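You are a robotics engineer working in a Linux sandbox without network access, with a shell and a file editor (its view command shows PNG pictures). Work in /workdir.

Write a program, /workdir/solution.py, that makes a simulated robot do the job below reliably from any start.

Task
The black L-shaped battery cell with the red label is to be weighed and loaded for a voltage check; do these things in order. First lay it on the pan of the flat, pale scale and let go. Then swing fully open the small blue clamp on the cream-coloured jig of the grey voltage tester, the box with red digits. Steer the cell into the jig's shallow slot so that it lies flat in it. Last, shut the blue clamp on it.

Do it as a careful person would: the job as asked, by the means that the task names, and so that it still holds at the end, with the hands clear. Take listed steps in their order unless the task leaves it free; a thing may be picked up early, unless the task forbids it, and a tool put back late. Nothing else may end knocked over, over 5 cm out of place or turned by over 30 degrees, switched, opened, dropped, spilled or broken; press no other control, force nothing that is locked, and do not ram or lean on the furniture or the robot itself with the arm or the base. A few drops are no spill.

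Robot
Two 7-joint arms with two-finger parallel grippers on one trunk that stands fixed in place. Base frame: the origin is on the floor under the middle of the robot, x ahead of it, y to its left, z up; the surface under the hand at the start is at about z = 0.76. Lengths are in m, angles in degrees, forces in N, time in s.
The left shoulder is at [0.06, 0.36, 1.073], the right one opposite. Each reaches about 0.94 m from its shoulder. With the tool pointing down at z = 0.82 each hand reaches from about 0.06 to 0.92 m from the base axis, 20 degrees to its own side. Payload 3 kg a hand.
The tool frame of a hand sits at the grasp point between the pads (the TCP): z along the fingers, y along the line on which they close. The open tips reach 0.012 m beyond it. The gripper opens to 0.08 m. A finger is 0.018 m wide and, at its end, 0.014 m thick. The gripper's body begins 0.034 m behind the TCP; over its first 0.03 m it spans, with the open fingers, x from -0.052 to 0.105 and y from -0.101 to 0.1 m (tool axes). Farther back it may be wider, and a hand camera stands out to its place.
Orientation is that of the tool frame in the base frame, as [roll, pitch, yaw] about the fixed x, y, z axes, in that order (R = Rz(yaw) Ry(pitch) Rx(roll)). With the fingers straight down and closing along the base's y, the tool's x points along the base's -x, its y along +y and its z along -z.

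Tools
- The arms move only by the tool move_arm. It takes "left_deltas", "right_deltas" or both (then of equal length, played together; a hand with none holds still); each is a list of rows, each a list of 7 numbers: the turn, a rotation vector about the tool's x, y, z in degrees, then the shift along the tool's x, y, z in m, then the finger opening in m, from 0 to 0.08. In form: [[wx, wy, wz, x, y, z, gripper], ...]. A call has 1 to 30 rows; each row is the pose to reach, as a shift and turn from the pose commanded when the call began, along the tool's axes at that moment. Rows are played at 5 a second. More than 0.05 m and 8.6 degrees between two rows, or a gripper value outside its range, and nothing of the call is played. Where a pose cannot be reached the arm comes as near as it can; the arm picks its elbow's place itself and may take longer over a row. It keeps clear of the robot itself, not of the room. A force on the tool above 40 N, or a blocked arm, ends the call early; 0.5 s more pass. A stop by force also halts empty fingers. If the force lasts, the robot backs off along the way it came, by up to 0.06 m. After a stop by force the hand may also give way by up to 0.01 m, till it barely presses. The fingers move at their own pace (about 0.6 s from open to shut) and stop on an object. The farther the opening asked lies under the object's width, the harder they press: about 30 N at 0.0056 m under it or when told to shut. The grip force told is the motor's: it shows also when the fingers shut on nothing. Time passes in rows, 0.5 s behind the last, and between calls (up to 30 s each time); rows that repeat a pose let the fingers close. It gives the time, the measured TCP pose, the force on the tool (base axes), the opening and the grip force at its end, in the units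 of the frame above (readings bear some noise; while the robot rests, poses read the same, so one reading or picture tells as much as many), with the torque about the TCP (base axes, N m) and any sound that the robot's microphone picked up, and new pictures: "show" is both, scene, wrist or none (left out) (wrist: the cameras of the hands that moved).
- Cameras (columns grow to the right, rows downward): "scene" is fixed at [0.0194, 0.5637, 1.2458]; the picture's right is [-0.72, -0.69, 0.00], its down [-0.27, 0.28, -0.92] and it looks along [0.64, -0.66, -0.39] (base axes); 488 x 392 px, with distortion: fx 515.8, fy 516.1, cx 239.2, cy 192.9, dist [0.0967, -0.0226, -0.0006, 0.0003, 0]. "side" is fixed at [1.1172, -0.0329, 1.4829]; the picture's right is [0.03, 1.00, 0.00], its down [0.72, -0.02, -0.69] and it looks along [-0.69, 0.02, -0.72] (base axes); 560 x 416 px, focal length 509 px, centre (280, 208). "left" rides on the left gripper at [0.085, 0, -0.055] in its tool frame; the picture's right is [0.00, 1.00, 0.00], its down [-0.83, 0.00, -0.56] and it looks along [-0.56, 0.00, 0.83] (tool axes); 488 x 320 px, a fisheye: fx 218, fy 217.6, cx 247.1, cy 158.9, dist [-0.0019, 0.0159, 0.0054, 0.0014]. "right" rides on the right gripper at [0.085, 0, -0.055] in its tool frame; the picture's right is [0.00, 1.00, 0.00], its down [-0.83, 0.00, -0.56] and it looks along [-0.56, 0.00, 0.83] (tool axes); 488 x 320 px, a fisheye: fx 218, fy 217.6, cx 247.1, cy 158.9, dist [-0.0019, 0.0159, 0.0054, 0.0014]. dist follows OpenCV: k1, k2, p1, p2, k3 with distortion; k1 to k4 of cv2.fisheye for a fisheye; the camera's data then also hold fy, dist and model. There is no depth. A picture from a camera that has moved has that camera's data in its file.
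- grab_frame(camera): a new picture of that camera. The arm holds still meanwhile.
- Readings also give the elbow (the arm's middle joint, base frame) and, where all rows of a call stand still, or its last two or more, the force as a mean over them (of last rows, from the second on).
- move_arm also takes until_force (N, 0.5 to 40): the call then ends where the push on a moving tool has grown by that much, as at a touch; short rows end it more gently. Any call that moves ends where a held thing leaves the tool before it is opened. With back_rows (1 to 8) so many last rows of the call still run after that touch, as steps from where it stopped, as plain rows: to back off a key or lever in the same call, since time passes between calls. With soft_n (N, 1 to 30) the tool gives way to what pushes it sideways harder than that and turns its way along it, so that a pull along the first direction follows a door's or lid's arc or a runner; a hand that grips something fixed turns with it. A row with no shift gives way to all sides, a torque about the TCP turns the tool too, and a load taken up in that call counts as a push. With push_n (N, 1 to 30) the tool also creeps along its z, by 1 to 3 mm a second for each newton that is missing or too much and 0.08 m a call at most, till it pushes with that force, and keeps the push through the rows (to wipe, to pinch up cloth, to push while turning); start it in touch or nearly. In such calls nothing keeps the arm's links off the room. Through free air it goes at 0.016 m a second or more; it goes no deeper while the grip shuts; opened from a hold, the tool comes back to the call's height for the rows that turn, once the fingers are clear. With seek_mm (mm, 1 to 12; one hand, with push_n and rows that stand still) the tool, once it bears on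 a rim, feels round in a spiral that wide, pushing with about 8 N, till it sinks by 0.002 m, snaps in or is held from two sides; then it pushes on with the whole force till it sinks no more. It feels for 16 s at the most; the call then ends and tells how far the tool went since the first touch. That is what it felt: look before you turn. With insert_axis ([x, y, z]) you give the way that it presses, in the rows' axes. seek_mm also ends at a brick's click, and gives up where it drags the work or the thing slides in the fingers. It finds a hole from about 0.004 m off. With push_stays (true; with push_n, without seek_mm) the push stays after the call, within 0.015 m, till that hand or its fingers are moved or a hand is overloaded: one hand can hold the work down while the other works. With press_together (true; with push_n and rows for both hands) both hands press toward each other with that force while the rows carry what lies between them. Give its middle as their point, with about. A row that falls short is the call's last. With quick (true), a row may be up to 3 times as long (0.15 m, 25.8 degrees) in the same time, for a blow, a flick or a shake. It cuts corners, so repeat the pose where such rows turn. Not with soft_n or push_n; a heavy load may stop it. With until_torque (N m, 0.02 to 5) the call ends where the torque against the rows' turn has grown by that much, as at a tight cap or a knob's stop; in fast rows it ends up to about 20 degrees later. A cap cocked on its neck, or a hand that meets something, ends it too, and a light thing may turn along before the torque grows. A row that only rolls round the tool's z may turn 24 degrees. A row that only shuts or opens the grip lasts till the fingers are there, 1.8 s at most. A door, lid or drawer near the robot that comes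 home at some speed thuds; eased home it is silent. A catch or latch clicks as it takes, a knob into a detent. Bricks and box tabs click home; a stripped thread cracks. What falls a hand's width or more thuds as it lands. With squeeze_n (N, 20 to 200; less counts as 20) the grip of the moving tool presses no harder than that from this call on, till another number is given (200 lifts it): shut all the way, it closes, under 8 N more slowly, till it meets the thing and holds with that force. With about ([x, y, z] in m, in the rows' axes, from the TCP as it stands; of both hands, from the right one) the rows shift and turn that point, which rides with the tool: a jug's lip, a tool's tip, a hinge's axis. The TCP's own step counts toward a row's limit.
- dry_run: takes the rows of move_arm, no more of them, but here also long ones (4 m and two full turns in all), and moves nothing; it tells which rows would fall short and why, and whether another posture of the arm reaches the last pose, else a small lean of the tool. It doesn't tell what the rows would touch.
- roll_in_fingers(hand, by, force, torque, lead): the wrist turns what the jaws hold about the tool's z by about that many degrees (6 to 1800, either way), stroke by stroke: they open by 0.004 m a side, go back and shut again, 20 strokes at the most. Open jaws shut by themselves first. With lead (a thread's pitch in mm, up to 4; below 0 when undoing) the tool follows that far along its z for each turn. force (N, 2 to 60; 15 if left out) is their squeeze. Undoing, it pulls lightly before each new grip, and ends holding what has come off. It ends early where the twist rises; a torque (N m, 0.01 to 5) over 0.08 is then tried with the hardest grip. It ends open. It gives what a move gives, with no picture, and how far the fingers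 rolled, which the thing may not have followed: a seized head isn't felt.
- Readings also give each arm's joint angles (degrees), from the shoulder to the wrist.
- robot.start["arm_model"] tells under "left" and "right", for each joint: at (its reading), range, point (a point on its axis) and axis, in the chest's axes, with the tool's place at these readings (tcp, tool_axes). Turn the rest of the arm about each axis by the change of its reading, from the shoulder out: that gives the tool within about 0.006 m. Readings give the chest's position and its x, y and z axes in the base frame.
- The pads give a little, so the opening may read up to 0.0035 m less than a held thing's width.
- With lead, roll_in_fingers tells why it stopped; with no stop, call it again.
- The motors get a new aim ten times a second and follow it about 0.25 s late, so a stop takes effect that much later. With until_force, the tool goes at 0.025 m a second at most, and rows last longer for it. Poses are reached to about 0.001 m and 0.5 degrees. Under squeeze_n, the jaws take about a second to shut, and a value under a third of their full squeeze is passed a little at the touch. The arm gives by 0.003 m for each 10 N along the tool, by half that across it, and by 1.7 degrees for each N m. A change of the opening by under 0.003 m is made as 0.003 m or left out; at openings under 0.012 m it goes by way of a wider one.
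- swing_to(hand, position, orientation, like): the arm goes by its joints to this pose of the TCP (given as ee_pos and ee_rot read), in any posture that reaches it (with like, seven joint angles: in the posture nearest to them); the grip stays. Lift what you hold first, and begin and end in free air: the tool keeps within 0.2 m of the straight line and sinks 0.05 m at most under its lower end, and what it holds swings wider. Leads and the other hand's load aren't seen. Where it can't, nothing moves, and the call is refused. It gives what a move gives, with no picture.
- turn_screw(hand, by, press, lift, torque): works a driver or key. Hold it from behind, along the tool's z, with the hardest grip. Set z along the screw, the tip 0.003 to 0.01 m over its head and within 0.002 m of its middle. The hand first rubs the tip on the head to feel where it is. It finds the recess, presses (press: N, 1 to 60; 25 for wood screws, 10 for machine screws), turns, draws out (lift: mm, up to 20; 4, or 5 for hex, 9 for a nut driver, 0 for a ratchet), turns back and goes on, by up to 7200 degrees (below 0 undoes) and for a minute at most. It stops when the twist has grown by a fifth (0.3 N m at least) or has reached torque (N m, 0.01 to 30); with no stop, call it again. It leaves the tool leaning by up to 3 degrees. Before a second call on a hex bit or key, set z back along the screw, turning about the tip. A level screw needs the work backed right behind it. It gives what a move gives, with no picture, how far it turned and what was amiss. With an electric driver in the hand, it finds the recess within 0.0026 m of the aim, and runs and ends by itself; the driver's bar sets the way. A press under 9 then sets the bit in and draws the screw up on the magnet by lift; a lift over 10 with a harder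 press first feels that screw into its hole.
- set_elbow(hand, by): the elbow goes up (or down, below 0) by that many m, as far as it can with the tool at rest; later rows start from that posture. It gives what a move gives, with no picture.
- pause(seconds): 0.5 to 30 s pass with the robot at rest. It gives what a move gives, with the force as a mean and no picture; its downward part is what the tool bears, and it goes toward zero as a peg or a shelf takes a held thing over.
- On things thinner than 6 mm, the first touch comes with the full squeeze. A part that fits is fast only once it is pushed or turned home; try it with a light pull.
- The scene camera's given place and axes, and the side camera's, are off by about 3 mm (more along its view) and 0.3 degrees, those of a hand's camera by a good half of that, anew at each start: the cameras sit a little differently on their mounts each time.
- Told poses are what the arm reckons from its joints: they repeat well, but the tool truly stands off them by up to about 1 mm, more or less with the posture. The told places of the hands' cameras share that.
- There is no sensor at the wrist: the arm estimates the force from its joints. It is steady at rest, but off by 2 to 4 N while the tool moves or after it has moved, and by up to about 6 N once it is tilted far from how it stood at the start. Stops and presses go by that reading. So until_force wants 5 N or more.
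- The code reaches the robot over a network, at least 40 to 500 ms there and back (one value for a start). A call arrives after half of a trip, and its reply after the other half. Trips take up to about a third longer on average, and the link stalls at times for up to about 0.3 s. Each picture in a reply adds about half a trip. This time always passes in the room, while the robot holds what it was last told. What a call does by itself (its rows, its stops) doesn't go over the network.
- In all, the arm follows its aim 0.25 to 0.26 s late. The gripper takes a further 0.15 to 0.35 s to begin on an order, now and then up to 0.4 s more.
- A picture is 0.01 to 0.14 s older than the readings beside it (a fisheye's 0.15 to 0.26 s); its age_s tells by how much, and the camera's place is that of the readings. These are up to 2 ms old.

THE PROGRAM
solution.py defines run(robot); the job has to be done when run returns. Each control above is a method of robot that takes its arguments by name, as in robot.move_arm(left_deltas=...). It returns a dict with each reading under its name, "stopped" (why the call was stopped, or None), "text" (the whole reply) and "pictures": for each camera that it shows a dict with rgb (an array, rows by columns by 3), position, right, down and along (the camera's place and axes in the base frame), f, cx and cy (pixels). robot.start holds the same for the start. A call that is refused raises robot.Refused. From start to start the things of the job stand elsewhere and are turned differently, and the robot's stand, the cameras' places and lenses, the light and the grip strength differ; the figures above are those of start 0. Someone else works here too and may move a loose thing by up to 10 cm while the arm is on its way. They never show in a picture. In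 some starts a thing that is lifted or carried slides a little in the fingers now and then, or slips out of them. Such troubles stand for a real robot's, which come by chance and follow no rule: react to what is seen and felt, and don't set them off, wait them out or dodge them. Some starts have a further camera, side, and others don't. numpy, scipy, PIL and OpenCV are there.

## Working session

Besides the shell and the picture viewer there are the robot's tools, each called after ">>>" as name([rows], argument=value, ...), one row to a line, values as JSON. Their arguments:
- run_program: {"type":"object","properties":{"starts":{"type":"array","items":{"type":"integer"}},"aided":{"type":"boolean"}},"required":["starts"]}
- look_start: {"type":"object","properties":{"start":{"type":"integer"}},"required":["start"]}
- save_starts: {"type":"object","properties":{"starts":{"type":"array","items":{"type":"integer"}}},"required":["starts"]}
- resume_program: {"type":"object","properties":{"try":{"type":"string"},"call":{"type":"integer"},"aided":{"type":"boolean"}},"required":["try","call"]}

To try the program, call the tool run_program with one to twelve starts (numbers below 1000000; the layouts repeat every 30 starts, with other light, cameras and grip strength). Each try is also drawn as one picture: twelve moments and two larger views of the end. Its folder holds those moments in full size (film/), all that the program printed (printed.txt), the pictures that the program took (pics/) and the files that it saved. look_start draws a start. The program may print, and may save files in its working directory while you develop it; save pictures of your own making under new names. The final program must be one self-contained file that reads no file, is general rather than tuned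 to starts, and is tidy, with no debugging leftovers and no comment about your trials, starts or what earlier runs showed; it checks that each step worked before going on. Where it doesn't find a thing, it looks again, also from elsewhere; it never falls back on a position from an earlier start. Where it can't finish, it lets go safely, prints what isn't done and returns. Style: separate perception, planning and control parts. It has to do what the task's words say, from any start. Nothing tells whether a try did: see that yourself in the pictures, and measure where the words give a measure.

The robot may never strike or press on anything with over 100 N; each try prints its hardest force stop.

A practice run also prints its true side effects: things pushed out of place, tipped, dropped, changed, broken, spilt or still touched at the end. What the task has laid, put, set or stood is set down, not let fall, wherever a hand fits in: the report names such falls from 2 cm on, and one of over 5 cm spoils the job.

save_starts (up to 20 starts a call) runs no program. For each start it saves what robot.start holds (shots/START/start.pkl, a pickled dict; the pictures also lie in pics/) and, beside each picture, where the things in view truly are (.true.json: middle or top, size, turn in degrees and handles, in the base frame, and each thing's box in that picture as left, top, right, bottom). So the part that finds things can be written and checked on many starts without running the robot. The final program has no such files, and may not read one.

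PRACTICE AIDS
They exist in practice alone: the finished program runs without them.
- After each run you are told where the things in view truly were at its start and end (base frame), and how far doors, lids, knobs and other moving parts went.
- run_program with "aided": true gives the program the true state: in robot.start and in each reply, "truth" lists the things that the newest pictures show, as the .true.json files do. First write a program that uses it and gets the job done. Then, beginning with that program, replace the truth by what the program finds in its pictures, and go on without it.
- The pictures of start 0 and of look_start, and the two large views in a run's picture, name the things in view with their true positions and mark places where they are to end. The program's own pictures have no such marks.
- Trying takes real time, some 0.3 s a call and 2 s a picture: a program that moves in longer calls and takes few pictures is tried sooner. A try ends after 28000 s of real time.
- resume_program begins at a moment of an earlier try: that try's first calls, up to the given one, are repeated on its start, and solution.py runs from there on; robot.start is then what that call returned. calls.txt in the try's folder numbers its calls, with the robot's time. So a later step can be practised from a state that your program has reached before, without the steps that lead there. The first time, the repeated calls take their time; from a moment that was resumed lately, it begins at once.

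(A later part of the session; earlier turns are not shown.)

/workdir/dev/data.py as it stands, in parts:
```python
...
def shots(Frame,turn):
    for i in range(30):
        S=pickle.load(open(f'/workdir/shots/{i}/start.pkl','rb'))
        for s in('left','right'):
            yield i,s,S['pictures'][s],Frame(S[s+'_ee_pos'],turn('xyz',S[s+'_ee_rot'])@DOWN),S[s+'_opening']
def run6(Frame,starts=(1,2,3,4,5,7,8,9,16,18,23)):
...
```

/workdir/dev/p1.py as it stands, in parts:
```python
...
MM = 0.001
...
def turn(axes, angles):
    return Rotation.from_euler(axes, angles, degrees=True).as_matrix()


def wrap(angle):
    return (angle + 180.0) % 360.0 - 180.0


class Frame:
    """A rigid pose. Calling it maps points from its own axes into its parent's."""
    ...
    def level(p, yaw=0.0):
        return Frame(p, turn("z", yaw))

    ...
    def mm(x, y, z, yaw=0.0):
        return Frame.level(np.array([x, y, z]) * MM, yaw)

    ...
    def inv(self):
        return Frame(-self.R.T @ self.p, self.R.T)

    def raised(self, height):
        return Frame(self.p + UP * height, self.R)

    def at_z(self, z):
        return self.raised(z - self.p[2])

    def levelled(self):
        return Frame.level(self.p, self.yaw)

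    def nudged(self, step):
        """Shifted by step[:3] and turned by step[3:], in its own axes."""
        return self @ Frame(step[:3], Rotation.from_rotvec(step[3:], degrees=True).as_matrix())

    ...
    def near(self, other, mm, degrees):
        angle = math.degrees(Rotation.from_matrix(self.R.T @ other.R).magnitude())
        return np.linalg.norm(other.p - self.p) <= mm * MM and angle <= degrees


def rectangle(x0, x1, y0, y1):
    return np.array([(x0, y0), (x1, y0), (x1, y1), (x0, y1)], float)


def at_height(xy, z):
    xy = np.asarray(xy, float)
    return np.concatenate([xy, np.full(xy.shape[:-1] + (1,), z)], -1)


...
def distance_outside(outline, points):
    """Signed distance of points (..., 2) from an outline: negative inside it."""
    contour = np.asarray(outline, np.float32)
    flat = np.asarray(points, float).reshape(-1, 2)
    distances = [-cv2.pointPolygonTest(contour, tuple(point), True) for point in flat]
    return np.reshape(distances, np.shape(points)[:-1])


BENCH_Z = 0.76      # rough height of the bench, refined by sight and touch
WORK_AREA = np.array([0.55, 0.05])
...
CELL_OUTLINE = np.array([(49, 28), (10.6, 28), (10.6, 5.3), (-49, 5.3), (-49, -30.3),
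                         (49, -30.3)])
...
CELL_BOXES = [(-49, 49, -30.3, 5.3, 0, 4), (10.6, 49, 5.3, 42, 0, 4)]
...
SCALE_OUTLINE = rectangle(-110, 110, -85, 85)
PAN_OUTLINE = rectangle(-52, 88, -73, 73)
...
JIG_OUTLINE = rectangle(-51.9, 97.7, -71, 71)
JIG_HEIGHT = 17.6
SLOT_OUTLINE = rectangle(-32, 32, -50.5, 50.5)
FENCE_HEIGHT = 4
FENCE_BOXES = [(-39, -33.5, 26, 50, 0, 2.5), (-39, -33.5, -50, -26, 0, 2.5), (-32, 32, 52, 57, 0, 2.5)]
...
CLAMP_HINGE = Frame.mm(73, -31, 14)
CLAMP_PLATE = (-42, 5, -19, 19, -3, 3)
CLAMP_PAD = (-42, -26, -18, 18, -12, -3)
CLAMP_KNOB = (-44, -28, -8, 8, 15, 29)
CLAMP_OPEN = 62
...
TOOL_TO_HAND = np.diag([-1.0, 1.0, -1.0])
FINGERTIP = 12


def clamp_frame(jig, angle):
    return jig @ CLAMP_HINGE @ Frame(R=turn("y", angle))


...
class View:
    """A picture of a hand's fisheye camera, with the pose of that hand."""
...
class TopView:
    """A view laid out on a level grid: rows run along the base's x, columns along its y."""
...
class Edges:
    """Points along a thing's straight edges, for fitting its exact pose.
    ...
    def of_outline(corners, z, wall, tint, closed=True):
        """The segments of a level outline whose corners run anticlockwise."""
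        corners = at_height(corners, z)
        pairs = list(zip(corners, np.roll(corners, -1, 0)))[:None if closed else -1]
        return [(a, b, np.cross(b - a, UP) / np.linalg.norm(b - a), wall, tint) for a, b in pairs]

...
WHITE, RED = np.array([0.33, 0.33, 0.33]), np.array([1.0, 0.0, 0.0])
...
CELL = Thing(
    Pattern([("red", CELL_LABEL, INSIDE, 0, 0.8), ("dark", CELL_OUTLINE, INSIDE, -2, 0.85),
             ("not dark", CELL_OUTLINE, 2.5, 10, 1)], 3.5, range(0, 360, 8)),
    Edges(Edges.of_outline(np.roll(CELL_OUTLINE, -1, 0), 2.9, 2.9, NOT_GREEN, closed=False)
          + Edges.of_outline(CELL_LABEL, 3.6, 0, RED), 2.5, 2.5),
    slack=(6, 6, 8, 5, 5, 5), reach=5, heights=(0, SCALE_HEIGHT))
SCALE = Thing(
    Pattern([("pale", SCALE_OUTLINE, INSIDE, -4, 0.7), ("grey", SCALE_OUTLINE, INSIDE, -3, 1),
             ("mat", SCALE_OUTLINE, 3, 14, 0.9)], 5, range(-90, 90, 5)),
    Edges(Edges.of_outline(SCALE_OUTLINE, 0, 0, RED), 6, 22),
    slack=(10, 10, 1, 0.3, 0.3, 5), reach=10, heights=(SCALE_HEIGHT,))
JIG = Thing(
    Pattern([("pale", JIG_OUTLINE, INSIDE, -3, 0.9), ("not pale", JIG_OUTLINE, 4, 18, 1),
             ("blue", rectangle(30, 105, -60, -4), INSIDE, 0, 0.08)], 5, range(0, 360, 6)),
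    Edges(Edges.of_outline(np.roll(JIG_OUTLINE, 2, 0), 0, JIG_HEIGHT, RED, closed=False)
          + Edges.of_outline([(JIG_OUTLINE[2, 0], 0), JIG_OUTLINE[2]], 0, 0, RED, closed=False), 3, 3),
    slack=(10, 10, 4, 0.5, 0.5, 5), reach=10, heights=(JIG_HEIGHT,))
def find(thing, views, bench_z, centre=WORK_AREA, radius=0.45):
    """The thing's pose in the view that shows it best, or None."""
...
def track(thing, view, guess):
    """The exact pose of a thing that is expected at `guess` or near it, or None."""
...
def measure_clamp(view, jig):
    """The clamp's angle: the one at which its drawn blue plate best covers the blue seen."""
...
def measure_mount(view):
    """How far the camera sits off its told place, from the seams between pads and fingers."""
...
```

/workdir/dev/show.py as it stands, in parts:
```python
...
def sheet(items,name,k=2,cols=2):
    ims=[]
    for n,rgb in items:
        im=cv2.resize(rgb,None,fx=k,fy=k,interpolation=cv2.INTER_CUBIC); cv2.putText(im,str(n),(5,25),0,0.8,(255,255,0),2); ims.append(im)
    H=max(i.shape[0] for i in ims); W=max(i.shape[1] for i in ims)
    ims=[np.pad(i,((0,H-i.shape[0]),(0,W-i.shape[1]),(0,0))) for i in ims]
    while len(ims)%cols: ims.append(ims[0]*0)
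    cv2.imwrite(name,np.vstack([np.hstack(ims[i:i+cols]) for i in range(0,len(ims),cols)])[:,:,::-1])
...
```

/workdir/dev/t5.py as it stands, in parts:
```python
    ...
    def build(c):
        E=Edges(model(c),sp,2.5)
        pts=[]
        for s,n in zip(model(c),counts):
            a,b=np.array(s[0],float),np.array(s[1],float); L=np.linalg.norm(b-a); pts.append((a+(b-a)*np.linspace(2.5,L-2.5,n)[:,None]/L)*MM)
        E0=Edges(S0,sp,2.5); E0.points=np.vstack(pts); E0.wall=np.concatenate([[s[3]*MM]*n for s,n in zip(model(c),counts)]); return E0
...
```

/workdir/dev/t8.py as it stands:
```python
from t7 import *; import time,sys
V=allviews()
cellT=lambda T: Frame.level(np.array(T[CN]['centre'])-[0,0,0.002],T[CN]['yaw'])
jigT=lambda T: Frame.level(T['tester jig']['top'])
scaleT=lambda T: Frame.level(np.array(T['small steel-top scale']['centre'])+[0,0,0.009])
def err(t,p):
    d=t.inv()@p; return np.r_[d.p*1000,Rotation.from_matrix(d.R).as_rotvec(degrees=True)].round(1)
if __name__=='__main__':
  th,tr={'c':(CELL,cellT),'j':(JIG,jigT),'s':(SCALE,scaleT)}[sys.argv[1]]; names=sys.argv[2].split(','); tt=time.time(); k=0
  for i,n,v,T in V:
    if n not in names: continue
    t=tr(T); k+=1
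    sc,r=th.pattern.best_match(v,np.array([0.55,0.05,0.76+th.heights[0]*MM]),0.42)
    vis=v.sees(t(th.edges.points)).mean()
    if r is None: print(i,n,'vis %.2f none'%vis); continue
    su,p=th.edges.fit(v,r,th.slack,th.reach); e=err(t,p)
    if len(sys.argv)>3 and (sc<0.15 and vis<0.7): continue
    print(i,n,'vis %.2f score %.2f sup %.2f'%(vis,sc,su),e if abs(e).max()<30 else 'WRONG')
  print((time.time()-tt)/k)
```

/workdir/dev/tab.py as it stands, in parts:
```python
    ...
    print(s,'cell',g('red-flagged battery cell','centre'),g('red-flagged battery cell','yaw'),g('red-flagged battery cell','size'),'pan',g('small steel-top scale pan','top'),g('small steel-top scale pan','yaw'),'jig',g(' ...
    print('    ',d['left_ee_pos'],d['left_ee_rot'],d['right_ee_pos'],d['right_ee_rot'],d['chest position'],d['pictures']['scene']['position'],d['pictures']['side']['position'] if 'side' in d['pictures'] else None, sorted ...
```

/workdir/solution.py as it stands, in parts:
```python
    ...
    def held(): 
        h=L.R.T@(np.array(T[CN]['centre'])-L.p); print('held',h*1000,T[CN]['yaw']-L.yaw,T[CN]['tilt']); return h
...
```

```bash
cd /workdir; python3 - <<'E'
s=open('dev/p1.py').read()
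s=s.replace("CLAMP_PLATE = (-42, 5, -19, 19, -3, 3)","CLAMP_PLATE = (-43, 3, -19, 19, -4, 2)").replace("CLAMP_PAD = (-42, -26, -18, 18, -12, -3)","CLAMP_PAD = (-40, -23, -19, 19, -14, -4)").replace("(-44, -28, -8, 8, 15, 29)","(-44, -28, -8, 8, 15, 30)")
s=s.replace("Edges(Edges.of_outline(SCALE_OUTLINE, 0, 0, RED), 6, 22)","Edges(Edges.of_outline(rectangle(-108.5, 108.5, -83.5, 83.5), 0, 0, RED), 6, 22)")
s=s.replace("FINGERTIP = 12\n","FINGERTIP = 12\nHAND_FOOTPRINT = [rectangle(-20, 20, -102, 102), rectangle(-105, 55, -25, 25),\n                  rectangle(-45, 45, -45, 45)]\n")
s+='''

def measure_mat(views, bench_z, pitch):
    """A grid of points on the bench, and which of them some view shows as bare mat."""
    tops = [TopView(view, at_height(WORK_AREA, bench_z), 0.6, pitch) for view in views]
    mat = np.any([top.classes["mat"] * top.seen > 0.5 for top in tops], 0).astype(np.uint8)
    for cleaning in (cv2.MORPH_CLOSE, cv2.MORPH_OPEN):
        mat = cv2.morphologyEx(mat, cleaning, np.ones((3, 3), np.uint8))
    return tops[0].points, mat > 0
'''
open('dev/p1.py','w').write(s)
E
cat > dev/p2.py <<'E'


# ========================================================================================
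# Planning
# ========================================================================================

# The hand's pose in cell axes. Only the first grip leaves the fingers room in the slot.
GRIPS = [Frame.mm(-7.5, -12.5, FINGERTIP, 0), Frame.mm(-7.5, -12.5, FINGERTIP, 180),
         Frame.mm(29.8, 18, FINGERTIP, 90), Frame.mm(29.8, 18, FINGERTIP, -90)]
SLOT_GRIP = GRIPS[0]
CELL_OPENING = 0.046

# The cell's pose in the axes of the scale and of the jig.
ON_PAN = Frame.mm(18, 0, 0, -90)
IN_SLOT = Frame.mm(0, 0, 0, -90)

KNOB_GRIP = np.array([-36, 0, 27]) * MM
KNOB_OPENING = 0.04
CLAMP_OVERSHOOT = 4


class BenchMap:
    """Where the fingers and the hand's body find room."""

    PITCH = 4 * MM

    def __init__(self, views, bench_z, cell, scale, jig):
        self.points, mat = measure_mat(views, bench_z, self.PITCH)
        mat |= self.covered_by([(cell, rectangle(-49, 49, -31, 42))], 12)
        ahead = np.zeros_like(mat)
        ahead[:np.argmax(mat.sum(1) * self.PITCH > 0.2) + 2] = True
        stations = [(scale, SCALE_OUTLINE), (jig, JIG_OUTLINE)]
        docks = [(place @ SLOT_GRIP, outline) for place in (scale @ ON_PAN, jig @ IN_SLOT)
                 for outline in HAND_FOOTPRINT]
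        self.room_on_mat = self.room(mat)
        self.room_for_hand = self.room(mat | ahead | self.covered_by(stations + docks, 16))

    def pixels(self, points):
        return np.round((points - self.points[0, 0])[..., :2] / self.PITCH).astype(np.int32)

    def covered_by(self, shapes, margin):
        mask = np.zeros(self.points.shape[:2], np.uint8)
        for frame, outline in shapes:
            cv2.fillPoly(mask, [self.pixels(frame(at_height(outline, 0) * MM))[:, ::-1].copy()], 1)
        return self.room(mask == 0) <= margin * MM

    def room(self, free):
        return cv2.distanceTransform(free.astype(np.uint8), cv2.DIST_L2, 5) * self.PITCH

    def hand_clearance(self, hand):
        """Millimetres from the hand's body to the nearest thing that may be tall; < 0 inside."""
        signed = self.room_for_hand - self.room(self.room_for_hand == 0)
        return signed[self.covered_by([(hand, outline) for outline in HAND_FOOTPRINT], 0)].min() / MM

    def open_spot(self, point):
        """The nearest place on the mat where the hand can turn all the way round."""
        spots = self.points[self.room_on_mat >= min(0.125, self.room_on_mat.max())]
        return spots[np.linalg.norm((spots - point)[:, :2], axis=1).argmin()]


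def finger_clearance(hand, scale, jig):
    """Millimetres from the open fingers to the scale or the jig, if these stand higher."""
    half = CELL_OPENING / MM / 2
    corners = [(x, side * y, -FINGERTIP) for x in (-9, 9) for side in (-1, 1) for y in (half, half + 17)]
    tips = hand(np.array(corners) * MM)
    gaps = [distance_outside(outline, station.inv()(tips)[:, :2] / MM)[tips[:, 2] < station.p[2] - 8 * MM]
            for station, outline in ((scale, SCALE_OUTLINE), (jig, JIG_OUTLINE))]
    return np.concatenate(gaps + [[math.inf]]).min()


def choose_grip(cell, bench, scale, jig, wrist, failures):
    """The index of the grip to use: the slot's own, unless the wrist or the room is against it."""
    def cost(index):
        hand = cell @ GRIPS[index]
        return ((index > 0) + 0.7 * failures[index]
                + max(0, abs(wrist.twist(hand)) - 100) / 100
                + max(0, abs(wrist.twist(hand)) - wrist.limit)
                + max(0, 10 - bench.hand_clearance(hand)) / 4
                + max(0, 5 - finger_clearance(hand, scale, jig)) / 2)
    return min(range(len(GRIPS)), key=cost)


def grip_suits_slot(held):
    """Whether a cell at this pose in the hand can be put into the slot."""
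    error = (held @ SLOT_GRIP).inv()
    return (abs(error.p / MM) < (6.5, 3, 2)).all() and abs(error.yaw) < 5 and error.tilt < 6


def regrip_pose(spot, held, wrist):
    """How to lay the cell at a spot so that this grip and the slot's are both within reach."""
    change = wrap((held @ SLOT_GRIP).yaw)
    return Frame.level(spot, wrist.middle_yaw(spot) + change / 2 - SLOT_GRIP.yaw)


def carry_route(start, goal, bench, z):
    """Level poses of the cell: out to open mat, across while turning, and in to the goal."""
    def beside(pose):
        return Frame.level(bench.open_spot(pose.p), pose.yaw).at_z(z)
    route = [start.levelled().at_z(z)]
    if not route[0].near(goal.at_z(z), 30, 10):
        route += [beside(start), beside(goal)]
    return route + [goal.at_z(z)]


def knob_hand(jig, angle):
    return Frame.level(clamp_frame(jig, angle)(KNOB_GRIP), jig.yaw)


def lies_on_pan(cell, scale):
    corners = (scale.inv() @ cell)(at_height(CELL_OUTLINE, 0) * MM) / MM
    return (distance_outside(PAN_OUTLINE, corners[:, :2]).max() < 0
            and abs(corners[:, 2].mean()) < 7 and cell.tilt < 4)


def lies_in_slot(cell, jig):
    pose = jig.inv() @ cell
    corners = pose(at_height(CELL_OUTLINE, 0) * MM) / MM
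    return (distance_outside(SLOT_OUTLINE, corners[:, :2]).max() < 0.6
            and abs(wrap(pose.yaw - IN_SLOT.yaw)) < 3 and abs(pose.p[2]) < 3 * MM and pose.tilt < 2)


class Wrist:
    """The last joint's range, as a twist of the hand against its bearing from the shoulder."""

    def __init__(self, model, chest, hand):
        self.shoulder = np.array(chest) + model["point"][0]
        low, high = model["range"][-1]
        to_middle = ((low + high) / 2 - model["at"][-1]) * np.sign(model["axis"][-1][2])
        self.middle = hand.yaw - self.bearing(hand.p) + to_middle
        self.limit = (high - low) / 2 - 18

    def bearing(self, point):
        return math.degrees(math.atan2(*(point - self.shoulder)[1::-1]))

    def middle_yaw(self, point):
        return self.bearing(point) + self.middle

    def twist(self, hand):
        return wrap(hand.yaw - self.middle_yaw(hand.p))

    def path(self, start, goal, step):
        """Poses along a straight line, turning the way that stays inside the range."""
        yaws = [self.middle_yaw(pose.p) + self.twist(pose) for pose in (start, goal)]
        leans = [Rotation.from_matrix(turn("z", -pose.yaw) @ pose.R).as_rotvec(degrees=True)
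                 for pose in (start, goal)]
        turning = abs(yaws[1] - yaws[0]) + np.linalg.norm(leans[1] - leans[0])
        count = max(1, math.ceil(np.linalg.norm(goal.p - start.p) / step), math.ceil(turning / 7))
        return [Frame.level(p, yaw).nudged(np.r_[0, 0, 0, lean]) for p, yaw, lean in
                zip(*(np.linspace(*ends, count + 1)[1:] for ends in ((start.p, goal.p), yaws, leans)))]
E
cat > dev/p3.py <<'E'


# ========================================================================================
# Control
# ========================================================================================

TRIES = 8
TRAVEL_Z = BENCH_Z + 0.24
WIDE = 0.08

# Viewpoints (x, y, z, pitch) of the left hand, mirrored for the right, round by round.
VIEWPOINTS = [[(0.45, 0.20, 1.08, 20), (0.48, 0.20, 1.08, -3)],
              [(0.40, 0.35, 1.08, 20), (0.58, 0.32, 1.05, 0), (0.58, 0.14, 1.05, 0)]]
PARK = (0.38, 0.45, 1.08, 0)


class Failure(Exception):
    """A step that could not be done."""


class Arm:
    """One arm with its hand and camera. Moves are reckoned from the measured pose."""

    ROWS = 20

    def __init__(self, robot, side):
        self.robot, self.side = robot, side
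        self.read(robot.start)
        self.grip = min(self.opening, WIDE)
        self.wrist = Wrist(robot.start["arm_model"][side], robot.start["chest position"], self.pose)
        self.mount_error = None

    def read(self, reply):
        self.pose = Frame(reply[f"{self.side}_ee_pos"],
                          turn("xyz", reply[f"{self.side}_ee_rot"]) @ TOOL_TO_HAND)
        self.opening = reply[f"{self.side}_opening"]

    def send(self, rows, **options):
        """Play rows of turn and shift. True unless something stopped them."""
        rows = [[*map(float, row), self.grip] for row in rows]
        reply = self.robot.move_arm(**{f"{self.side}_deltas": rows}, **options)
        self.read(reply)
        return not reply["stopped"]

    def follow(self, poses, **options):
        for first in range(0, len(poses), self.ROWS):
            steps = [self.pose.inv() @ pose for pose in poses[first:first + self.ROWS]]
            rows = [np.r_[TOOL_TO_HAND @ Rotation.from_matrix(step.R).as_rotvec(degrees=True),
                          TOOL_TO_HAND @ step.p] for step in steps]
            if not self.send(rows, **options):
                return False
        return True

    def move(self, goal, step=0.04):
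        """Go straight to a pose. True if the hand got there."""
        for _ in range(3):
            if not self.follow(self.wrist.path(self.pose, goal, step) + [goal]):
                return False
            if self.pose.near(goal, 1.5, 1):
                return True
        return self.pose.near(goal, 5, 3)

    def travel(self, goal):
        """Go to a pose by way of a height that clears what stands on the bench."""
        route = [goal]
        if not self.pose.at_z(goal.p[2]).near(goal, 25, 12):
            route = [pose.at_z(max(pose.p[2], TRAVEL_Z)) for pose in (self.pose, goal)] + route
        return all(self.pose.near(pose, 1, 1) or self.move(pose) for pose in route)

    def go_to_viewpoint(self, x, y, z, pitch):
        self.grip = WIDE
        return self.travel(Frame((x, y if self.side == "left" else -y, z), turn("y", pitch)))

    def feel_toward(self, goal):
        """Creep toward a pose. True if the hand touched something on the way."""
        return not self.follow(self.wrist.path(self.pose, goal, 2.5 * MM), until_force=6)

    def set_fingers(self, opening, **options):
        self.grip = opening
        self.send([np.zeros(6)] * 5, **options)

    def look(self):
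        reply = self.robot.grab_frame(camera=self.side)
        self.read(reply)
        picture = reply["pictures"][self.side]
        if self.mount_error is None and self.opening > 0.07:
            self.mount_error = measure_mount(View(picture, self.pose, self.opening))
        return View(picture, self.pose, self.opening,
                    np.zeros(3) if self.mount_error is None else self.mount_error)


class Job:
    """The steps of the job, and what is known of the things."""

    def __init__(self, robot):
        self.left, self.right = Arm(robot, "left"), Arm(robot, "right")
        self.cell = self.scale = self.jig = self.bench = None
        self.bench_z = BENCH_Z
        self.held = None                    # the cell's pose in the left hand
        self.grip_failures = [0] * len(GRIPS)

    # --- Looking ---

    def survey(self):
        """Find the cell, the scale and the jig from above, and map the room round them."""
        things = {"cell": CELL, "scale": SCALE, "jig": JIG}
        found, views = dict.fromkeys(things), []
        for viewpoints in VIEWPOINTS:
            fresh = []
            for arm in (self.right, self.left):
                for viewpoint in viewpoints:
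                    arm.go_to_viewpoint(*viewpoint)
                    fresh.append(arm.look())
                if arm is self.right:
                    arm.go_to_viewpoint(*PARK)
            views += fresh
            found = {name: found[name] or find(things[name], fresh, self.bench_z) for name in things}
            if all(found.values()):
                self.cell, self.scale, self.jig = (found[name].levelled() for name in things)
                self.bench_z = self.jig.p[2] - JIG_HEIGHT * MM
                self.bench = BenchMap(views, self.bench_z, self.cell, self.scale, self.jig)
                return
            self.left.go_to_viewpoint(*PARK)
        raise Failure("found no " + " and no ".join(name for name in things if not found[name]))

    def find_cell_again(self):
        """Look for the cell from above the hand's place, then all over the bench."""
        self.left.grip = WIDE
        self.left.move(self.left.pose.levelled().at_z(TRAVEL_Z))
        self.cell = find(CELL, [self.left.look()], self.bench_z, self.left.pose.p, 0.25)
        if self.cell:
            self.cell = self.cell.levelled()
        else:
            self.survey()

    def look_at_held_cell(self):
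        """Measure the cell in the fingers. Gives the view, or None if the cell is gone."""
        view = self.left.look()
        cell = self.holding() and track(CELL, view, view.hand @ self.held)
        if not cell or np.linalg.norm(cell.p - view.hand.p) > 0.07:
            return None
        self.held = view.hand.inv() @ cell
        view.blinds.append((cell, CELL_BOXES))
        return view

    def holding(self):
        return self.held is not None and self.left.opening > 0.02

    # --- Moving the cell ---

    def carry_z(self):
        return self.bench_z + (JIG_HEIGHT + FENCE_HEIGHT + 10) * MM

    def move_cell(self, pose, step=0.04):
        return self.left.move(pose @ self.held.inv(), step) and self.holding()

    def approach(self, grip):
        """Bring the open fingers just over the cell. False if it isn't where it was thought."""
        self.left.grip = CELL_OPENING
        for height in (80, 26):
            if not self.left.travel(self.cell @ grip @ Frame.mm(0, 0, height)):
                return False
            expected, seen = self.cell, track(CELL, self.left.look(), self.cell)
            self.cell = seen and (seen if seen.tilt > 5 else seen.levelled())
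            if not seen or not self.cell.near(expected, 14, 9):
                return False
        return self.left.move(self.cell @ grip @ Frame.mm(0, 0, 24))

    def pick(self):
        """One try at lifting the cell. True if it is in the fingers afterwards."""
        if not self.cell:
            self.find_cell_again()
        index = choose_grip(self.cell, self.bench, self.scale, self.jig, self.left.wrist,
                            self.grip_failures)
        if not self.approach(GRIPS[index]):
            return False
        hand = self.cell @ GRIPS[index]
        self.left.feel_toward(hand @ Frame.mm(0, 0, -5))
        if (hand.inv() @ self.left.pose).p[2] < 6 * MM:
            self.left.move(self.left.pose @ Frame.mm(0, 0, 0.3))
            self.left.set_fingers(0.0, squeeze_n=25)
            self.held = GRIPS[index].inv()
        if not self.holding():
            self.grip_failures[index] += 1
            return self.give_back()
        cell = self.left.pose @ self.held
        if self.move_cell(cell.levelled().at_z(self.carry_z()), 0.015) and self.look_at_held_cell():
            return True
        return self.give_back()

    def give_back(self):
        """Set down whatever is in the fingers and rise; the cell must then be found anew."""
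        if self.held is not None:
            self.left.set_fingers(0.0)
        if self.holding():
            self.left.feel_toward(self.left.pose.at_z(self.bench_z + (FINGERTIP - 5) * MM))
        self.release()
        self.cell = None
        return False

    def release(self):
        """Open the fingers and rise to where the cell shows as a whole."""
        self.left.set_fingers(CELL_OPENING)
        self.held = None
        self.left.move(self.left.pose.raised(0.07), 0.025)

    def carry(self, goal):
        """Take the held cell to above a place. Gives the view from there, or None if it's lost."""
        for pose in carry_route(self.left.pose @ self.held, goal, self.bench, self.carry_z()):
            if not (self.left.pose @ self.held).near(pose, 4, 3) and not self.move_cell(pose):
                return None
        return self.look_at_held_cell()

    def lower(self, place):
        """Lower the held cell to a place. Gives the mm it stopped above it, or None if it's lost."""
        touched = self.left.feel_toward(place.raised(-6 * MM) @ self.held.inv())
        return ((self.left.pose @ self.held).p[2] - place.p[2]) / MM if touched and self.holding() else None

    def put_aside(self):
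        """Lay the held cell on open mat, turned to suit the slot's grip."""
        spot = self.bench.open_spot(self.left.pose.p)
        place = regrip_pose(spot, self.held, self.left.wrist)
        if not self.carry(place) or self.lower(place) is None:
            return self.give_back()
        self.release()
        self.cell = place

    def fetch(self):
        """Get the cell into the hand, in the grip that suits the slot."""
        for _ in range(TRIES):
            if self.held is None and not self.pick():
                continue
            if grip_suits_slot(self.held):
                self.grip_failures = [0] * len(GRIPS)
                return
            self.put_aside()
        raise Failure("could not get hold of the cell")

    # --- Weighing ---

    def try_weighing(self):
        self.fetch()
        view = self.carry(self.scale @ ON_PAN)
        if not view:
            return self.give_back()
        scale = track(SCALE, view, self.scale)
        if not scale:
            self.put_aside()
            self.survey()
            return False
        self.scale = scale.levelled()
        place = self.scale @ ON_PAN
        if not (self.left.pose @ self.held).at_z(place.p[2]).near(place, 8, 5):
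            return False
        if self.lower(place) is None:
            return self.give_back()
        self.release()
        view = self.left.look()
        self.cell, scale = track(CELL, view, place), track(SCALE, view, self.scale)
        return bool(self.cell and scale) and lies_on_pan(self.cell, scale)

    def weigh(self):
        if not any(self.try_weighing() for _ in range(TRIES)):
            raise Failure("the cell did not come to lie on the pan")
        self.cell = self.cell.levelled()
        self.left.move(self.left.pose.at_z(TRAVEL_Z))

    # --- The clamp ---

    def inspect_jig(self):
        """Look at the jig with the right hand. Gives the view and the clamp's angle."""
        for offset in (Frame.mm(-10, -20, 100), Frame.mm(0, -31, 130), None, Frame.mm(-10, -20, 100)):
            if offset is None:
                self.survey()
                continue
            self.right.grip = WIDE
            self.right.travel((self.jig @ offset).levelled())
            view = self.right.look()
            jig = track(JIG, view, self.jig)
            if jig:
                self.jig = jig.levelled()
                angle = measure_clamp(view, jig)
                if angle is not None:
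                    return view, angle
        raise Failure("could not make out the clamp")

    def swing_clamp(self, start, end):
        """Take the knob between the fingers and lead it along its arc."""
        knob = knob_hand(self.jig, start)
        self.right.grip = KNOB_OPENING
        if self.right.move(knob.raised(0.045)) and self.right.move(knob.raised(0.022)):
            if not self.right.feel_toward(knob):
                self.right.set_fingers(0.0, squeeze_n=20)
                if 0.012 < self.right.opening < 0.024:
                    beyond = end + math.copysign(CLAMP_OVERSHOOT, end - start)
                    self.right.follow([knob_hand(self.jig, angle)
                                       for angle in np.linspace(start, beyond, 13)[1:]])
                self.right.set_fingers(KNOB_OPENING)
        self.right.move(self.right.pose.at_z(self.jig.p[2] + 0.11), 0.025)

    def set_clamp(self, target):
        """Swing the clamp until it is seen at an end of its travel. Gives the last view."""
        for tries_left in range(4, -1, -1):
            view, angle = self.inspect_jig()
            if abs(angle - target) <= 5:
                return view
            if tries_left:
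                self.swing_clamp(np.clip(angle, 0, CLAMP_OPEN), target)
        raise Failure(f"the clamp stays at {angle:.0f} degrees")

    def open_clamp(self):
        self.set_clamp(CLAMP_OPEN)
        self.right.go_to_viewpoint(*PARK)

    def shut_clamp(self):
        view = self.set_clamp(0)
        cell = track(CELL, view, self.jig @ IN_SLOT)
        if not cell or not cell.levelled().near(self.jig @ IN_SLOT, 6, 3):
            raise Failure("the cell is not seen in the slot under the shut clamp")

    # --- Loading ---

    def line_up(self):
        """Steer the held cell over the slot, both seen in one picture. True once it is there."""
        for looks_left in range(7, -1, -1):
            view = self.look_at_held_cell()
            jig = view and track(JIG, view, self.jig)
            if not jig:
                return False
            self.jig = jig.levelled()
            hover = (self.jig @ IN_SLOT).raised((FENCE_HEIGHT + 3) * MM)
            cell = view.hand @ self.held
            slack = 0.5 if looks_left > 2 else 0.9
            if cell.near(hover, 1.5, 1.5) and cell.levelled().at_z(hover.p[2]).near(hover, slack, slack):
                return True
            if not self.move_cell(hover, 0.01):
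                return False
        return False

    def try_loading(self):
        self.fetch()
        if not self.carry(self.jig @ IN_SLOT):
            return self.give_back()
        if not self.line_up():
            if self.holding():
                self.put_aside()
                self.survey()
                return False
            return self.give_back()
        place = self.jig @ IN_SLOT
        height = self.lower(place)
        if height is None:
            return self.give_back()
        if height > FENCE_HEIGHT / 2:
            return False
        self.release()
        view = self.left.look()
        jig = track(JIG, view, self.jig)
        view.blinds.append((jig or self.jig, FENCE_BOXES))
        self.cell = track(CELL, view, place)
        return bool(self.cell and jig) and lies_in_slot(self.cell, jig)

    def load(self):
        if not any(self.try_loading() for _ in range(TRIES)):
            raise Failure("the cell did not come to lie flat in the slot")
        self.left.go_to_viewpoint(*PARK)

    # --- Ending ---

    def withdraw(self):
        """Let go of everything and take both hands clear."""
        if self.holding():
            self.put_aside()
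        if self.right.grip == 0.0:
            self.right.set_fingers(KNOB_OPENING)
        for arm in (self.right, self.left):
            arm.move(arm.pose.at_z(max(arm.pose.p[2], TRAVEL_Z)))
            arm.go_to_viewpoint(*PARK)


def run(robot):
    job = Job(robot)
    steps = [("find the cell, the scale and the jig", job.survey),
             ("lay the cell on the scale", job.weigh),
             ("open the clamp", job.open_clamp),
             ("lay the cell in the slot", job.load),
             ("shut the clamp on the cell", job.shut_clamp)]
    try:
        while steps:
            steps[0][1]()
            print("Done:", steps.pop(0)[0])
    except (Failure, robot.Refused) as trouble:
        print(f"Stopped: {trouble}. Not done:", "; ".join(name for name, _ in steps))
    job.withdraw()
E
cat > dev/dbg.py <<'E'


# ---- development wrapper ----
import pickle as _pk, time as _time
np.set_printoptions(precision=1, suppress=True, linewidth=220)
_LOG = open('log.txt', 'w'); _VIEWS = []; _T = {}
def _log(*a): print(*a, file=_LOG, flush=True)
def _f(p):
    if not isinstance(p, Frame): return p
    return f"[{p.p[0]*1e3:.1f} {p.p[1]*1e3:.1f} {p.p[2]*1e3:.1f} y{p.yaw:.1f} t{p.tilt:.1f}]"
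class _Rec:
    def __init__(s, r): s.r = r; s.start = r.start; s.Refused = r.Refused; s.n = 0
    def note(s, r):
        for t in r.get('truth', []): _T[t['name']] = t
    def move_arm(s, **k):
        r = s.r.move_arm(**k); s.n += 1; s.note(r); sd = 'left' if 'left_deltas' in k else 'right'; rows = k[sd+'_deltas']
        extra = [l for l in r['text'].split('\n') if not l.startswith(('t:', 'left_', 'right_', 'chest', 'left joints', 'right joints', 'stopped in'))]
        _log(f"   #{s.n} t{r['t']:.1f} {sd[0]} n{len(rows)} g{rows[0][6]}", {a: b for a, b in k.items() if 'deltas' not in a} or '', np.array(r[sd+'_ee_pos'])*1e3, np.array(r[sd+'_ee_rot']), 'F', np.array(r[sd+'_wrist_force']), 'op', r[sd+'_opening'], r[sd+'_grasp_force'], 'q', np.array(r[sd+'_joint angles']).round().astype(int), (r['stopped'] or '')[:60], extra or '')
        return r
    def grab_frame(s, camera):
        r = s.r.grab_frame(camera=camera); s.n += 1; s.note(r); p = r['pictures'][camera]
        H = Frame(r[camera+'_ee_pos'], turn('xyz', r[camera+'_ee_rot']) @ TOOL_TO_HAND)
        _VIEWS.append((s.n, camera, p, H.p, H.R, r[camera+'_opening'], dict(_T)))
        _log(f"   #{s.n} look {camera} v{len(_VIEWS)-1}", _f(H), 'cam', H.inv()(p['position'])*1e3, {t['name'][:4]: {k: v for k, v in t.items() if k in ('centre', 'yaw', 'tilt', 'now')} for t in r.get('truth', []) if t['name'] in ('red-flagged battery cell', 'blue tester clamp')} or '')
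        return r
_NAMES = {id(CELL): 'cell', id(SCALE): 'scale', id(JIG): 'jig'}
def _wrap(owner, name, pre=False):
    fn = owner[name] if isinstance(owner, dict) else getattr(owner, name)
    def g(*a, **k):
        if pre: _log('>', name)
        t = _time.process_time(); r = fn(*a, **k)
        _log('<', name, *[_NAMES.get(id(x)) or _f(x) for x in a if isinstance(x, (Frame, Thing, float, int))], '->', _f(r) if not isinstance(r, (View, tuple, np.ndarray)) else (r*1e3 if isinstance(r, np.ndarray) else 'view'), f'({_time.process_time()-t:.1f}s)')
        return r
    if isinstance(owner, dict): owner[name] = g
    else: setattr(owner, name, g)
for _n in ('find', 'track', 'measure_clamp', 'measure_mount', 'choose_grip', 'grip_suits_slot', 'lies_on_pan', 'lies_in_slot'): _wrap(globals(), _n)
for _n in ('survey', 'pick', 'give_back', 'put_aside', 'try_weighing', 'try_loading', 'line_up', 'swing_clamp', 'find_cell_again', 'withdraw'): _wrap(Job, _n, True)
_wrap(Job, 'lower')
_run = run
def run(robot):
    try: _run(_Rec(robot))
    finally: _pk.dump(_VIEWS, open('views.pkl', 'wb'))
E
cat > dev/build.sh <<'E'
#!/bin/bash
# usage: build.sh [extra files...]
cd /workdir; cat dev/p1.py dev/p2.py dev/p3.py > dev/sol.py; cat dev/sol.py "$@" > solution.py; python3 -c "import ast;ast.parse(open('solution.py').read())"; wc -l dev/sol.py
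E
chmod +x dev/build.sh; dev/build.sh dev/dbg.py
cat > dev/t12.py <<'E'
from t8 import *; import sol; from sol import *; from show import sheet
import pickle
items=[]
for i in (3,5,9,18):
    vs=[v for k,n,v,T in V if k==i and n in('surveyL','surveyR','startL','startR')]; T=[T for k,n,v,T in V if k==i and n=='surveyL'][0]
    F=lambda f: Frame(f.p,f.R)
    c,s,j=F(cellT(T)),F(scaleT(T)),F(jigT(T)); B=BenchMap(vs,0.76,c,s,j)
    S=pickle.load(open(f'shots/{i}/start.pkl','rb')); W=Wrist(S['arm_model']['left'],S['chest position'],Frame(S['left_ee_pos'],turn('xyz',S['left_ee_rot'])@TOOL_TO_HAND))
    print(i,W.middle,W.limit,[(round(W.twist(c@g)),round(float(B.hand_clearance(c@g))),round(finger_clearance(c@g,s,j))) for g in GRIPS],choose_grip(c,B,s,j,W,[0]*4),[choose_grip(x,B,s,j,W,[0]*4) for x in(s@ON_PAN,j@IN_SLOT)],[B.hand_clearance(x@SLOT_GRIP) for x in(s@ON_PAN,j@IN_SLOT)])
    im=np.dstack([(B.room_for_hand==0)*200,(B.room_on_mat>0)*100+(B.room_on_mat>=0.125)*80,B.covered_by([(c@GRIPS[choose_grip(c,B,s,j,W,[0]*4)],o) for o in HAND_FOOTPRINT],0)*255]).astype(np.uint8)
    for a,b in((c,s@ON_PAN),(s@ON_PAN,j@IN_SLOT)): cv2.polylines(im,[B.pixels(np.array([p.p for p in carry_route(a,b,B,0.79)]))[:,::-1].copy()],False,(255,255,255))
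    items.append((i,im))
sheet(items,'v/a.png',2,2)
E
python3 dev/t12.py
```

```text
973 dev/sol.py
3 -45.01746191198603 146.0 [(169, 12, 2), (-11, 20, 2), (-102, 56, 64), (78, 56, 64)] 3 [0, 0] [np.float32(16.7876), np.float32(16.7876)]
5 -45.10396930613834 146.0 [(176, 92, 148), (-4, 92, 148), (-96, 100, 189), (84, 152, 189)] 1 [0, 0] [np.float32(16.7876), np.float32(16.7876)]
9 -44.52542994006283 146.0 [(-78, 72, 61), (102, 80, 61), (16, 119, 67), (-164, 90, 67)] 0 [0, 0] [np.float32(16.7876), np.float32(16.7876)]
18 -45.52302660219395 146.0 [(-112, 105, 181), (68, 155, 181), (-16, 151, 188), (164, 151, 188)] 0 [0, 0] [np.float32(16.7876), np.float32(16.7876)]
```

View /workdir/v/a.png

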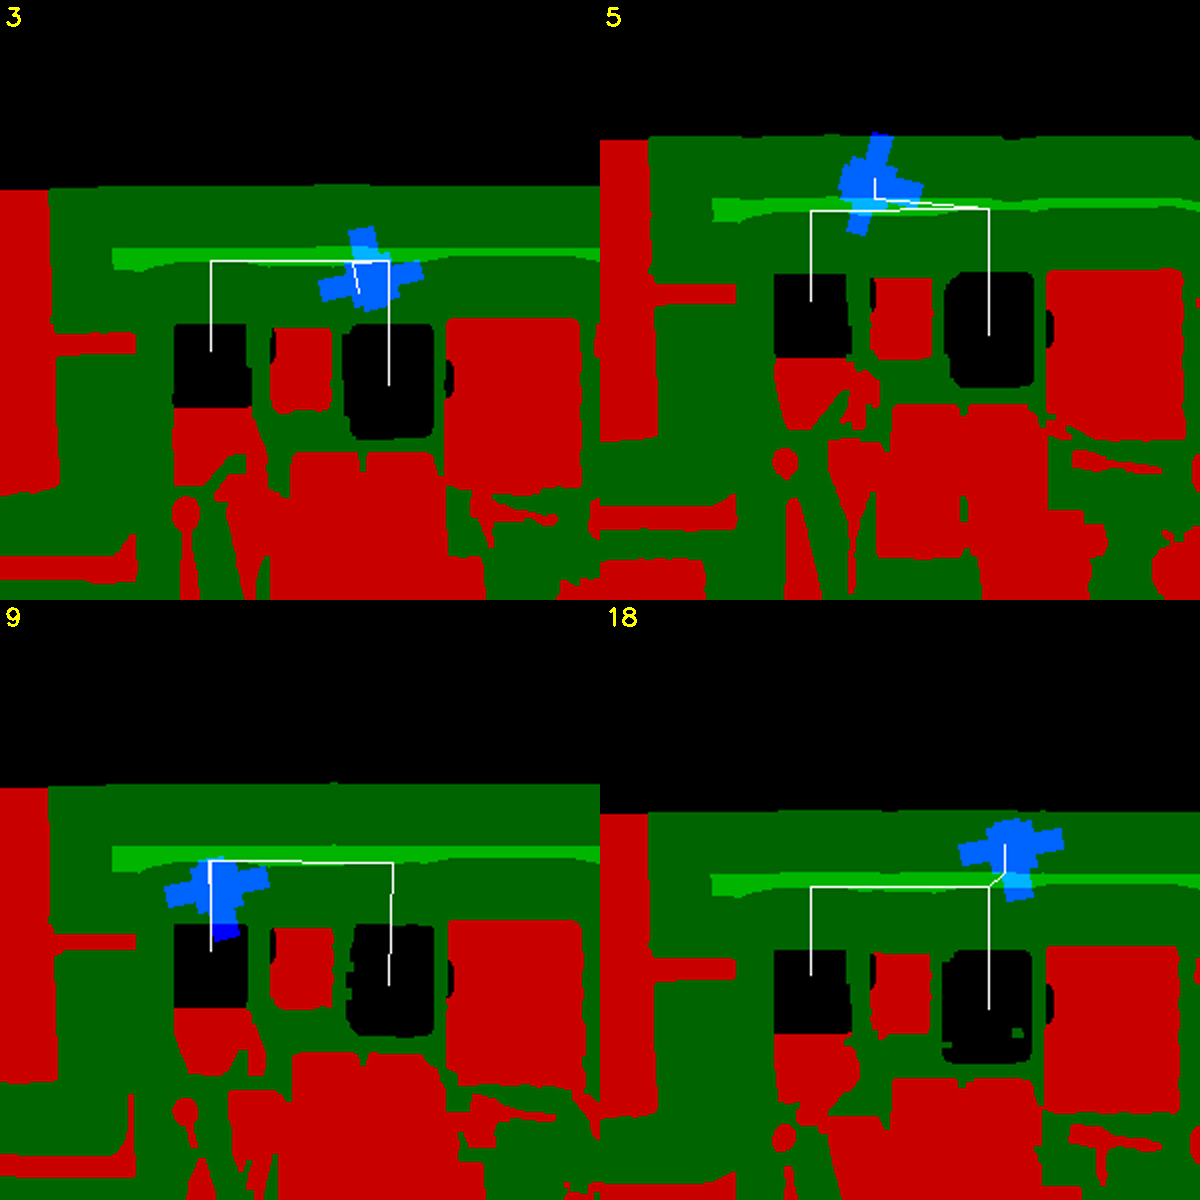

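```bash
cd /workdir; python3 - <<'E'
s=open('dev/p2.py').read()
s=s.replace('''        self.room_on_mat = self.room(mat)
        self.room_for_hand = self.room(mat | ahead | self.covered_by(stations + docks, 16))
''','''        passable = mat | ahead | self.covered_by(stations + docks, 16)
        self.clearance = self.room(passable) - self.room(~passable)
        self.openness = np.minimum(self.room(mat | ahead) - 0.14, self.room(mat) - 0.085)
''')
s=s.replace('''        signed = self.room_for_hand - self.room(self.room_for_hand == 0)
        return signed[self.covered_by([(hand, outline) for outline in HAND_FOOTPRINT], 0)].min() / MM
''','''        footprint = self.covered_by([(hand, outline) for outline in HAND_FOOTPRINT], 0)
        return self.clearance[footprint].min() / MM
''')
s=s.replace("self.points[self.room_on_mat >= min(0.125, self.room_on_mat.max())]","self.points[self.openness >= min(0, self.openness.max())]")
open('dev/p2.py','w').write(s)
E
dev/build.sh dev/dbg.py
```

```text
974 dev/sol.py
```

>>> run_program(starts=[0,3], aided=true)

```text
start 0: the program crashed; ended at 2 s after 2 calls; force stops 0; side effects: none; picture: runs/007_start0/film.png
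truly, at the start (base frame, m): red-flagged battery cell middle [0.5, -0.006, 0.762], turned -119.0 degrees; small steel-top scale pan top [0.718, 0.225, 0.778], turned -90.0 degrees; blue tester clamp middle [0.698, -0.161, 0.796], turned to -0.0 degrees (shut 0.0, open 62.0); tester jig top [0.65, -0.13, 0.778], turned -90.0 degrees; gauge zero key middle [0.62, 0.05, 0.921], slid to -0.0 (shut 0.0, open 0.002); orange gauge lifter middle [0.638, 0.075, 0.828], slid to -0.0 (shut 0.0, open 0.02); small steel-top scale tare button middle [0.614, 0.17, 0.779], slid to -0.0 (shut 0.0, open 0.002); thickness gauge middle [0.675, 0.05, 0.855], turned -90.0 degrees; battery cell middle [0.524, -0.523, 0.862], turned -89.0 degrees; cell tabs middle [0.562, -0.553, 0.863], turned to 17.4 degrees (shut 0.0, open 20.0); cell tabs middle [0.518, -0.051, 0.762], turned to -0.0 degrees (shut 0.0, open 20.0); small steel-top scale middle [0.7, 0.225, 0.769], turned -90.0 degrees; cell tabs middle [0.463, -0.555, 0.863], turned to 17.4 degrees (shut 0.0, open 20.0); battery cell middle [0.425, -0.525, 0.862], turned -88.0 degrees; battery cell middle [0.666, -0.515, 0.767], turned -88.0 degrees; tester power switch middle [0.737, -0.078, 0.801], turned to 22.0 degrees (shut -22.0, open 22.0)
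truly, at the end (base frame, m): red-flagged battery cell middle [0.5, -0.006, 0.762], turned -119.0 degrees; small steel-top scale pan top [0.718, 0.225, 0.778], turned -90.0 degrees; blue tester clamp middle [0.698, -0.161, 0.796], turned to -0.0 degrees (shut 0.0, open 62.0); tester jig top [0.65, -0.13, 0.778], turned -90.0 degrees; gauge zero key middle [0.62, 0.05, 0.921], slid to -0.0 (shut 0.0, open 0.002); orange gauge lifter middle [0.638, 0.075, 0.828], slid to -0.0 (shut 0.0, open 0.02); small steel-top scale tare button middle [0.614, 0.17, 0.779], slid to -0.0 (shut 0.0, open 0.002); thickness gauge middle [0.675, 0.05, 0.855], turned -90.0 degrees; cell tabs middle [0.518, -0.051, 0.762], turned to -0.0 degrees (shut 0.0, open 20.0); small steel-top scale middle [0.7, 0.225, 0.769], turned -90.0 degrees; tester power switch middle [0.737, -0.078, 0.801], turned to 22.0 degrees (shut -22.0, open 22.0); battery cell middle [0.425, -0.525, 0.862], turned -88.0 degrees; battery cell middle [0.524, -0.523, 0.862], turned -89.0 degrees; cell tabs middle [0.463, -0.555, 0.863], turned to 17.4 degrees (shut 0.0, open 20.0); battery cell middle [0.326, -0.528, 0.862], turned -89.0 degrees; cell tabs middle [0.364, -0.557, 0.863], turned to 17.4 degrees (shut 0.0, open 20.0)
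truly, parts that move: blue tester clamp turns from 0 (shut) to 62 (open) degrees: -0 at the start, -0 to -0 on the way, -0 at the end; gauge zero key slides from 0 (shut) to 2 (open) mm: -0 at the start, -0 to -0 on the way, -0 at the end; orange gauge lifter slides from 0 (shut) to 20 (open) mm: -0 at the start, -0 to -0 on the way, -0 at the end; small steel-top scale tare button slides from 0 (shut) to 2 (open) mm: -0 at the start, -0 to -0 on the way, -0 at the end; cell tabs turns from 0 (shut) to 20 (open) degrees: 17.4 at the start, 17.4 to 17.4 on the way, 17.4 at the end; cell tabs turns from 0 (shut) to 20 (open) degrees: -0 at the start, -0 to -0 on the way, -0 at the end; cell tabs turns from 0 (shut) to 20 (open) degrees: 17.4 at the start, 17.4 to 17.4 on the way, 17.4 at the end; tester power switch turns from -22 (shut) to 22 (open) degrees: 22 at the start, 22 to 22 on the way, 22 at the end
Traceback (most recent call last):
  File "solution.py", line 1015, in run
    try: _run(_Rec(robot))
         ~~~~^^^^^^^^^^^^^
  File "solution.py", line 970, in run
    steps[0][1]()
    ~~~~~~~~~~~^^
  File "solution.py", line 1005, in g
    t = _time.process_time(); r = fn(*a, **k)
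                                  ~~^^^^^^^^^
  File "solution.py", line 693, in survey
    fresh.append(arm.look())
                 ~~~~~~~~^^
  File "solution.py", line 663, in look
    reply = self.robot.grab_frame(camera=self.side)
  File "solution.py", line 996, in grab_frame
    H = Frame(r[camera+'_ee_pos'], turn('xyz', r[camera+'_ee_rot']) @ TOOL_TO_HAND)
              ~^^^^^^^^^^^^^^^^^^
KeyError: 'right_ee_pos'

start 3: the program crashed; ended at 2 s after 2 calls; force stops 0; side effects: none; picture: runs/007_start3/film.png
truly, at the start (base frame, m): red-flagged battery cell middle [0.533, 0.166, 0.762], turned 102.0 degrees; small steel-top scale pan top [0.718, 0.225, 0.778], turned -90.0 degrees; blue tester clamp middle [0.698, -0.161, 0.796], turned to -0.0 degrees (shut 0.0, open 62.0); tester jig top [0.65, -0.13, 0.778], turned -90.0 degrees; gauge zero key middle [0.62, 0.05, 0.921], slid to -0.0 (shut 0.0, open 0.002); orange gauge lifter middle [0.638, 0.075, 0.828], slid to -0.0 (shut 0.0, open 0.02); small steel-top scale tare button middle [0.614, 0.17, 0.779], slid to -0.0 (shut 0.0, open 0.002); cell tabs middle [0.49, 0.188, 0.762], turned to -0.0 degrees (shut 0.0, open 20.0); small steel-top scale middle [0.7, 0.225, 0.769], turned -90.0 degrees; thickness gauge middle [0.675, 0.05, 0.855], turned -90.0 degrees; tester power switch middle [0.737, -0.078, 0.801], turned to 22.0 degrees (shut -22.0, open 22.0); battery cell middle [0.524, -0.523, 0.862], turned -89.0 degrees; battery cell middle [0.425, -0.525, 0.862], turned -88.0 degrees; cell tabs middle [0.562, -0.553, 0.863], turned to 17.4 degrees (shut 0.0, open 20.0); cell tabs middle [0.463, -0.555, 0.863], turned to 17.4 degrees (shut 0.0, open 20.0); battery cell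 middle [0.326, -0.528, 0.862], turned -89.0 degrees
truly, at the end (base frame, m): red-flagged battery cell middle [0.533, 0.166, 0.762], turned 102.0 degrees; small steel-top scale pan top [0.718, 0.225, 0.778], turned -90.0 degrees; blue tester clamp middle [0.698, -0.161, 0.796], turned to -0.0 degrees (shut 0.0, open 62.0); tester jig top [0.65, -0.13, 0.778], turned -90.0 degrees; gauge zero key middle [0.62, 0.05, 0.921], slid to -0.0 (shut 0.0, open 0.002); orange gauge lifter middle [0.638, 0.075, 0.828], slid to -0.0 (shut 0.0, open 0.02); small steel-top scale tare button middle [0.614, 0.17, 0.779], slid to -0.0 (shut 0.0, open 0.002); cell tabs middle [0.49, 0.188, 0.762], turned to -0.0 degrees (shut 0.0, open 20.0); small steel-top scale middle [0.7, 0.225, 0.769], turned -90.0 degrees; thickness gauge middle [0.675, 0.05, 0.855], turned -90.0 degrees; battery cell middle [0.425, -0.525, 0.862], turned -88.0 degrees; battery cell middle [0.524, -0.523, 0.862], turned -89.0 degrees; tester power switch middle [0.737, -0.078, 0.801], turned to 22.0 degrees (shut -22.0, open 22.0); cell tabs middle [0.463, -0.555, 0.863], turned to 17.4 degrees (shut 0.0, open 20.0); battery cell middle [0.326, -0.528, 0.862], turned -89.0 degrees; cell tabs middle [0.364, -0.557, 0.863], turned to 17.4 degrees (shut 0.0, open 20.0)
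truly, parts that move: blue tester clamp turns from 0 (shut) to 62 (open) degrees: -0 at the start, -0 to -0 on the way, -0 at the end; gauge zero key slides from 0 (shut) to 2 (open) mm: -0 at the start, -0 to -0 on the way, -0 at the end; orange gauge lifter slides from 0 (shut) to 20 (open) mm: -0 at the start, -0 to -0 on the way, -0 at the end; small steel-top scale tare button slides from 0 (shut) to 2 (open) mm: -0 at the start, -0 to -0 on the way, -0 at the end; cell tabs turns from 0 (shut) to 20 (open) degrees: -0 at the start, -0 to -0 on the way, -0 at the end; tester power switch turns from -22 (shut) to 22 (open) degrees: 22 at the start, 22 to 22 on the way, 22 at the end; cell tabs turns from 0 (shut) to 20 (open) degrees: 17.4 at the start, 17.4 to 17.4 on the way, 17.4 at the end; cell tabs turns from 0 (shut) to 20 (open) degrees: 17.4 at the start, 17.4 to 17.4 on the way, 17.4 at the end
Traceback (most recent call last):
  File "solution.py", line 1015, in run
    try: _run(_Rec(robot))
         ~~~~^^^^^^^^^^^^^
  File "solution.py", line 970, in run
    steps[0][1]()
    ~~~~~~~~~~~^^
  File "solution.py", line 1005, in g
    t = _time.process_time(); r = fn(*a, **k)
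                                  ~~^^^^^^^^^
  File "solution.py", line 693, in survey
    fresh.append(arm.look())
                 ~~~~~~~~^^
  File "solution.py", line 663, in look
    reply = self.robot.grab_frame(camera=self.side)
  File "solution.py", line 996, in grab_frame
    H = Frame(r[camera+'_ee_pos'], turn('xyz', r[camera+'_ee_rot']) @ TOOL_TO_HAND)
              ~^^^^^^^^^^^^^^^^^^
KeyError: 'right_ee_pos'
```

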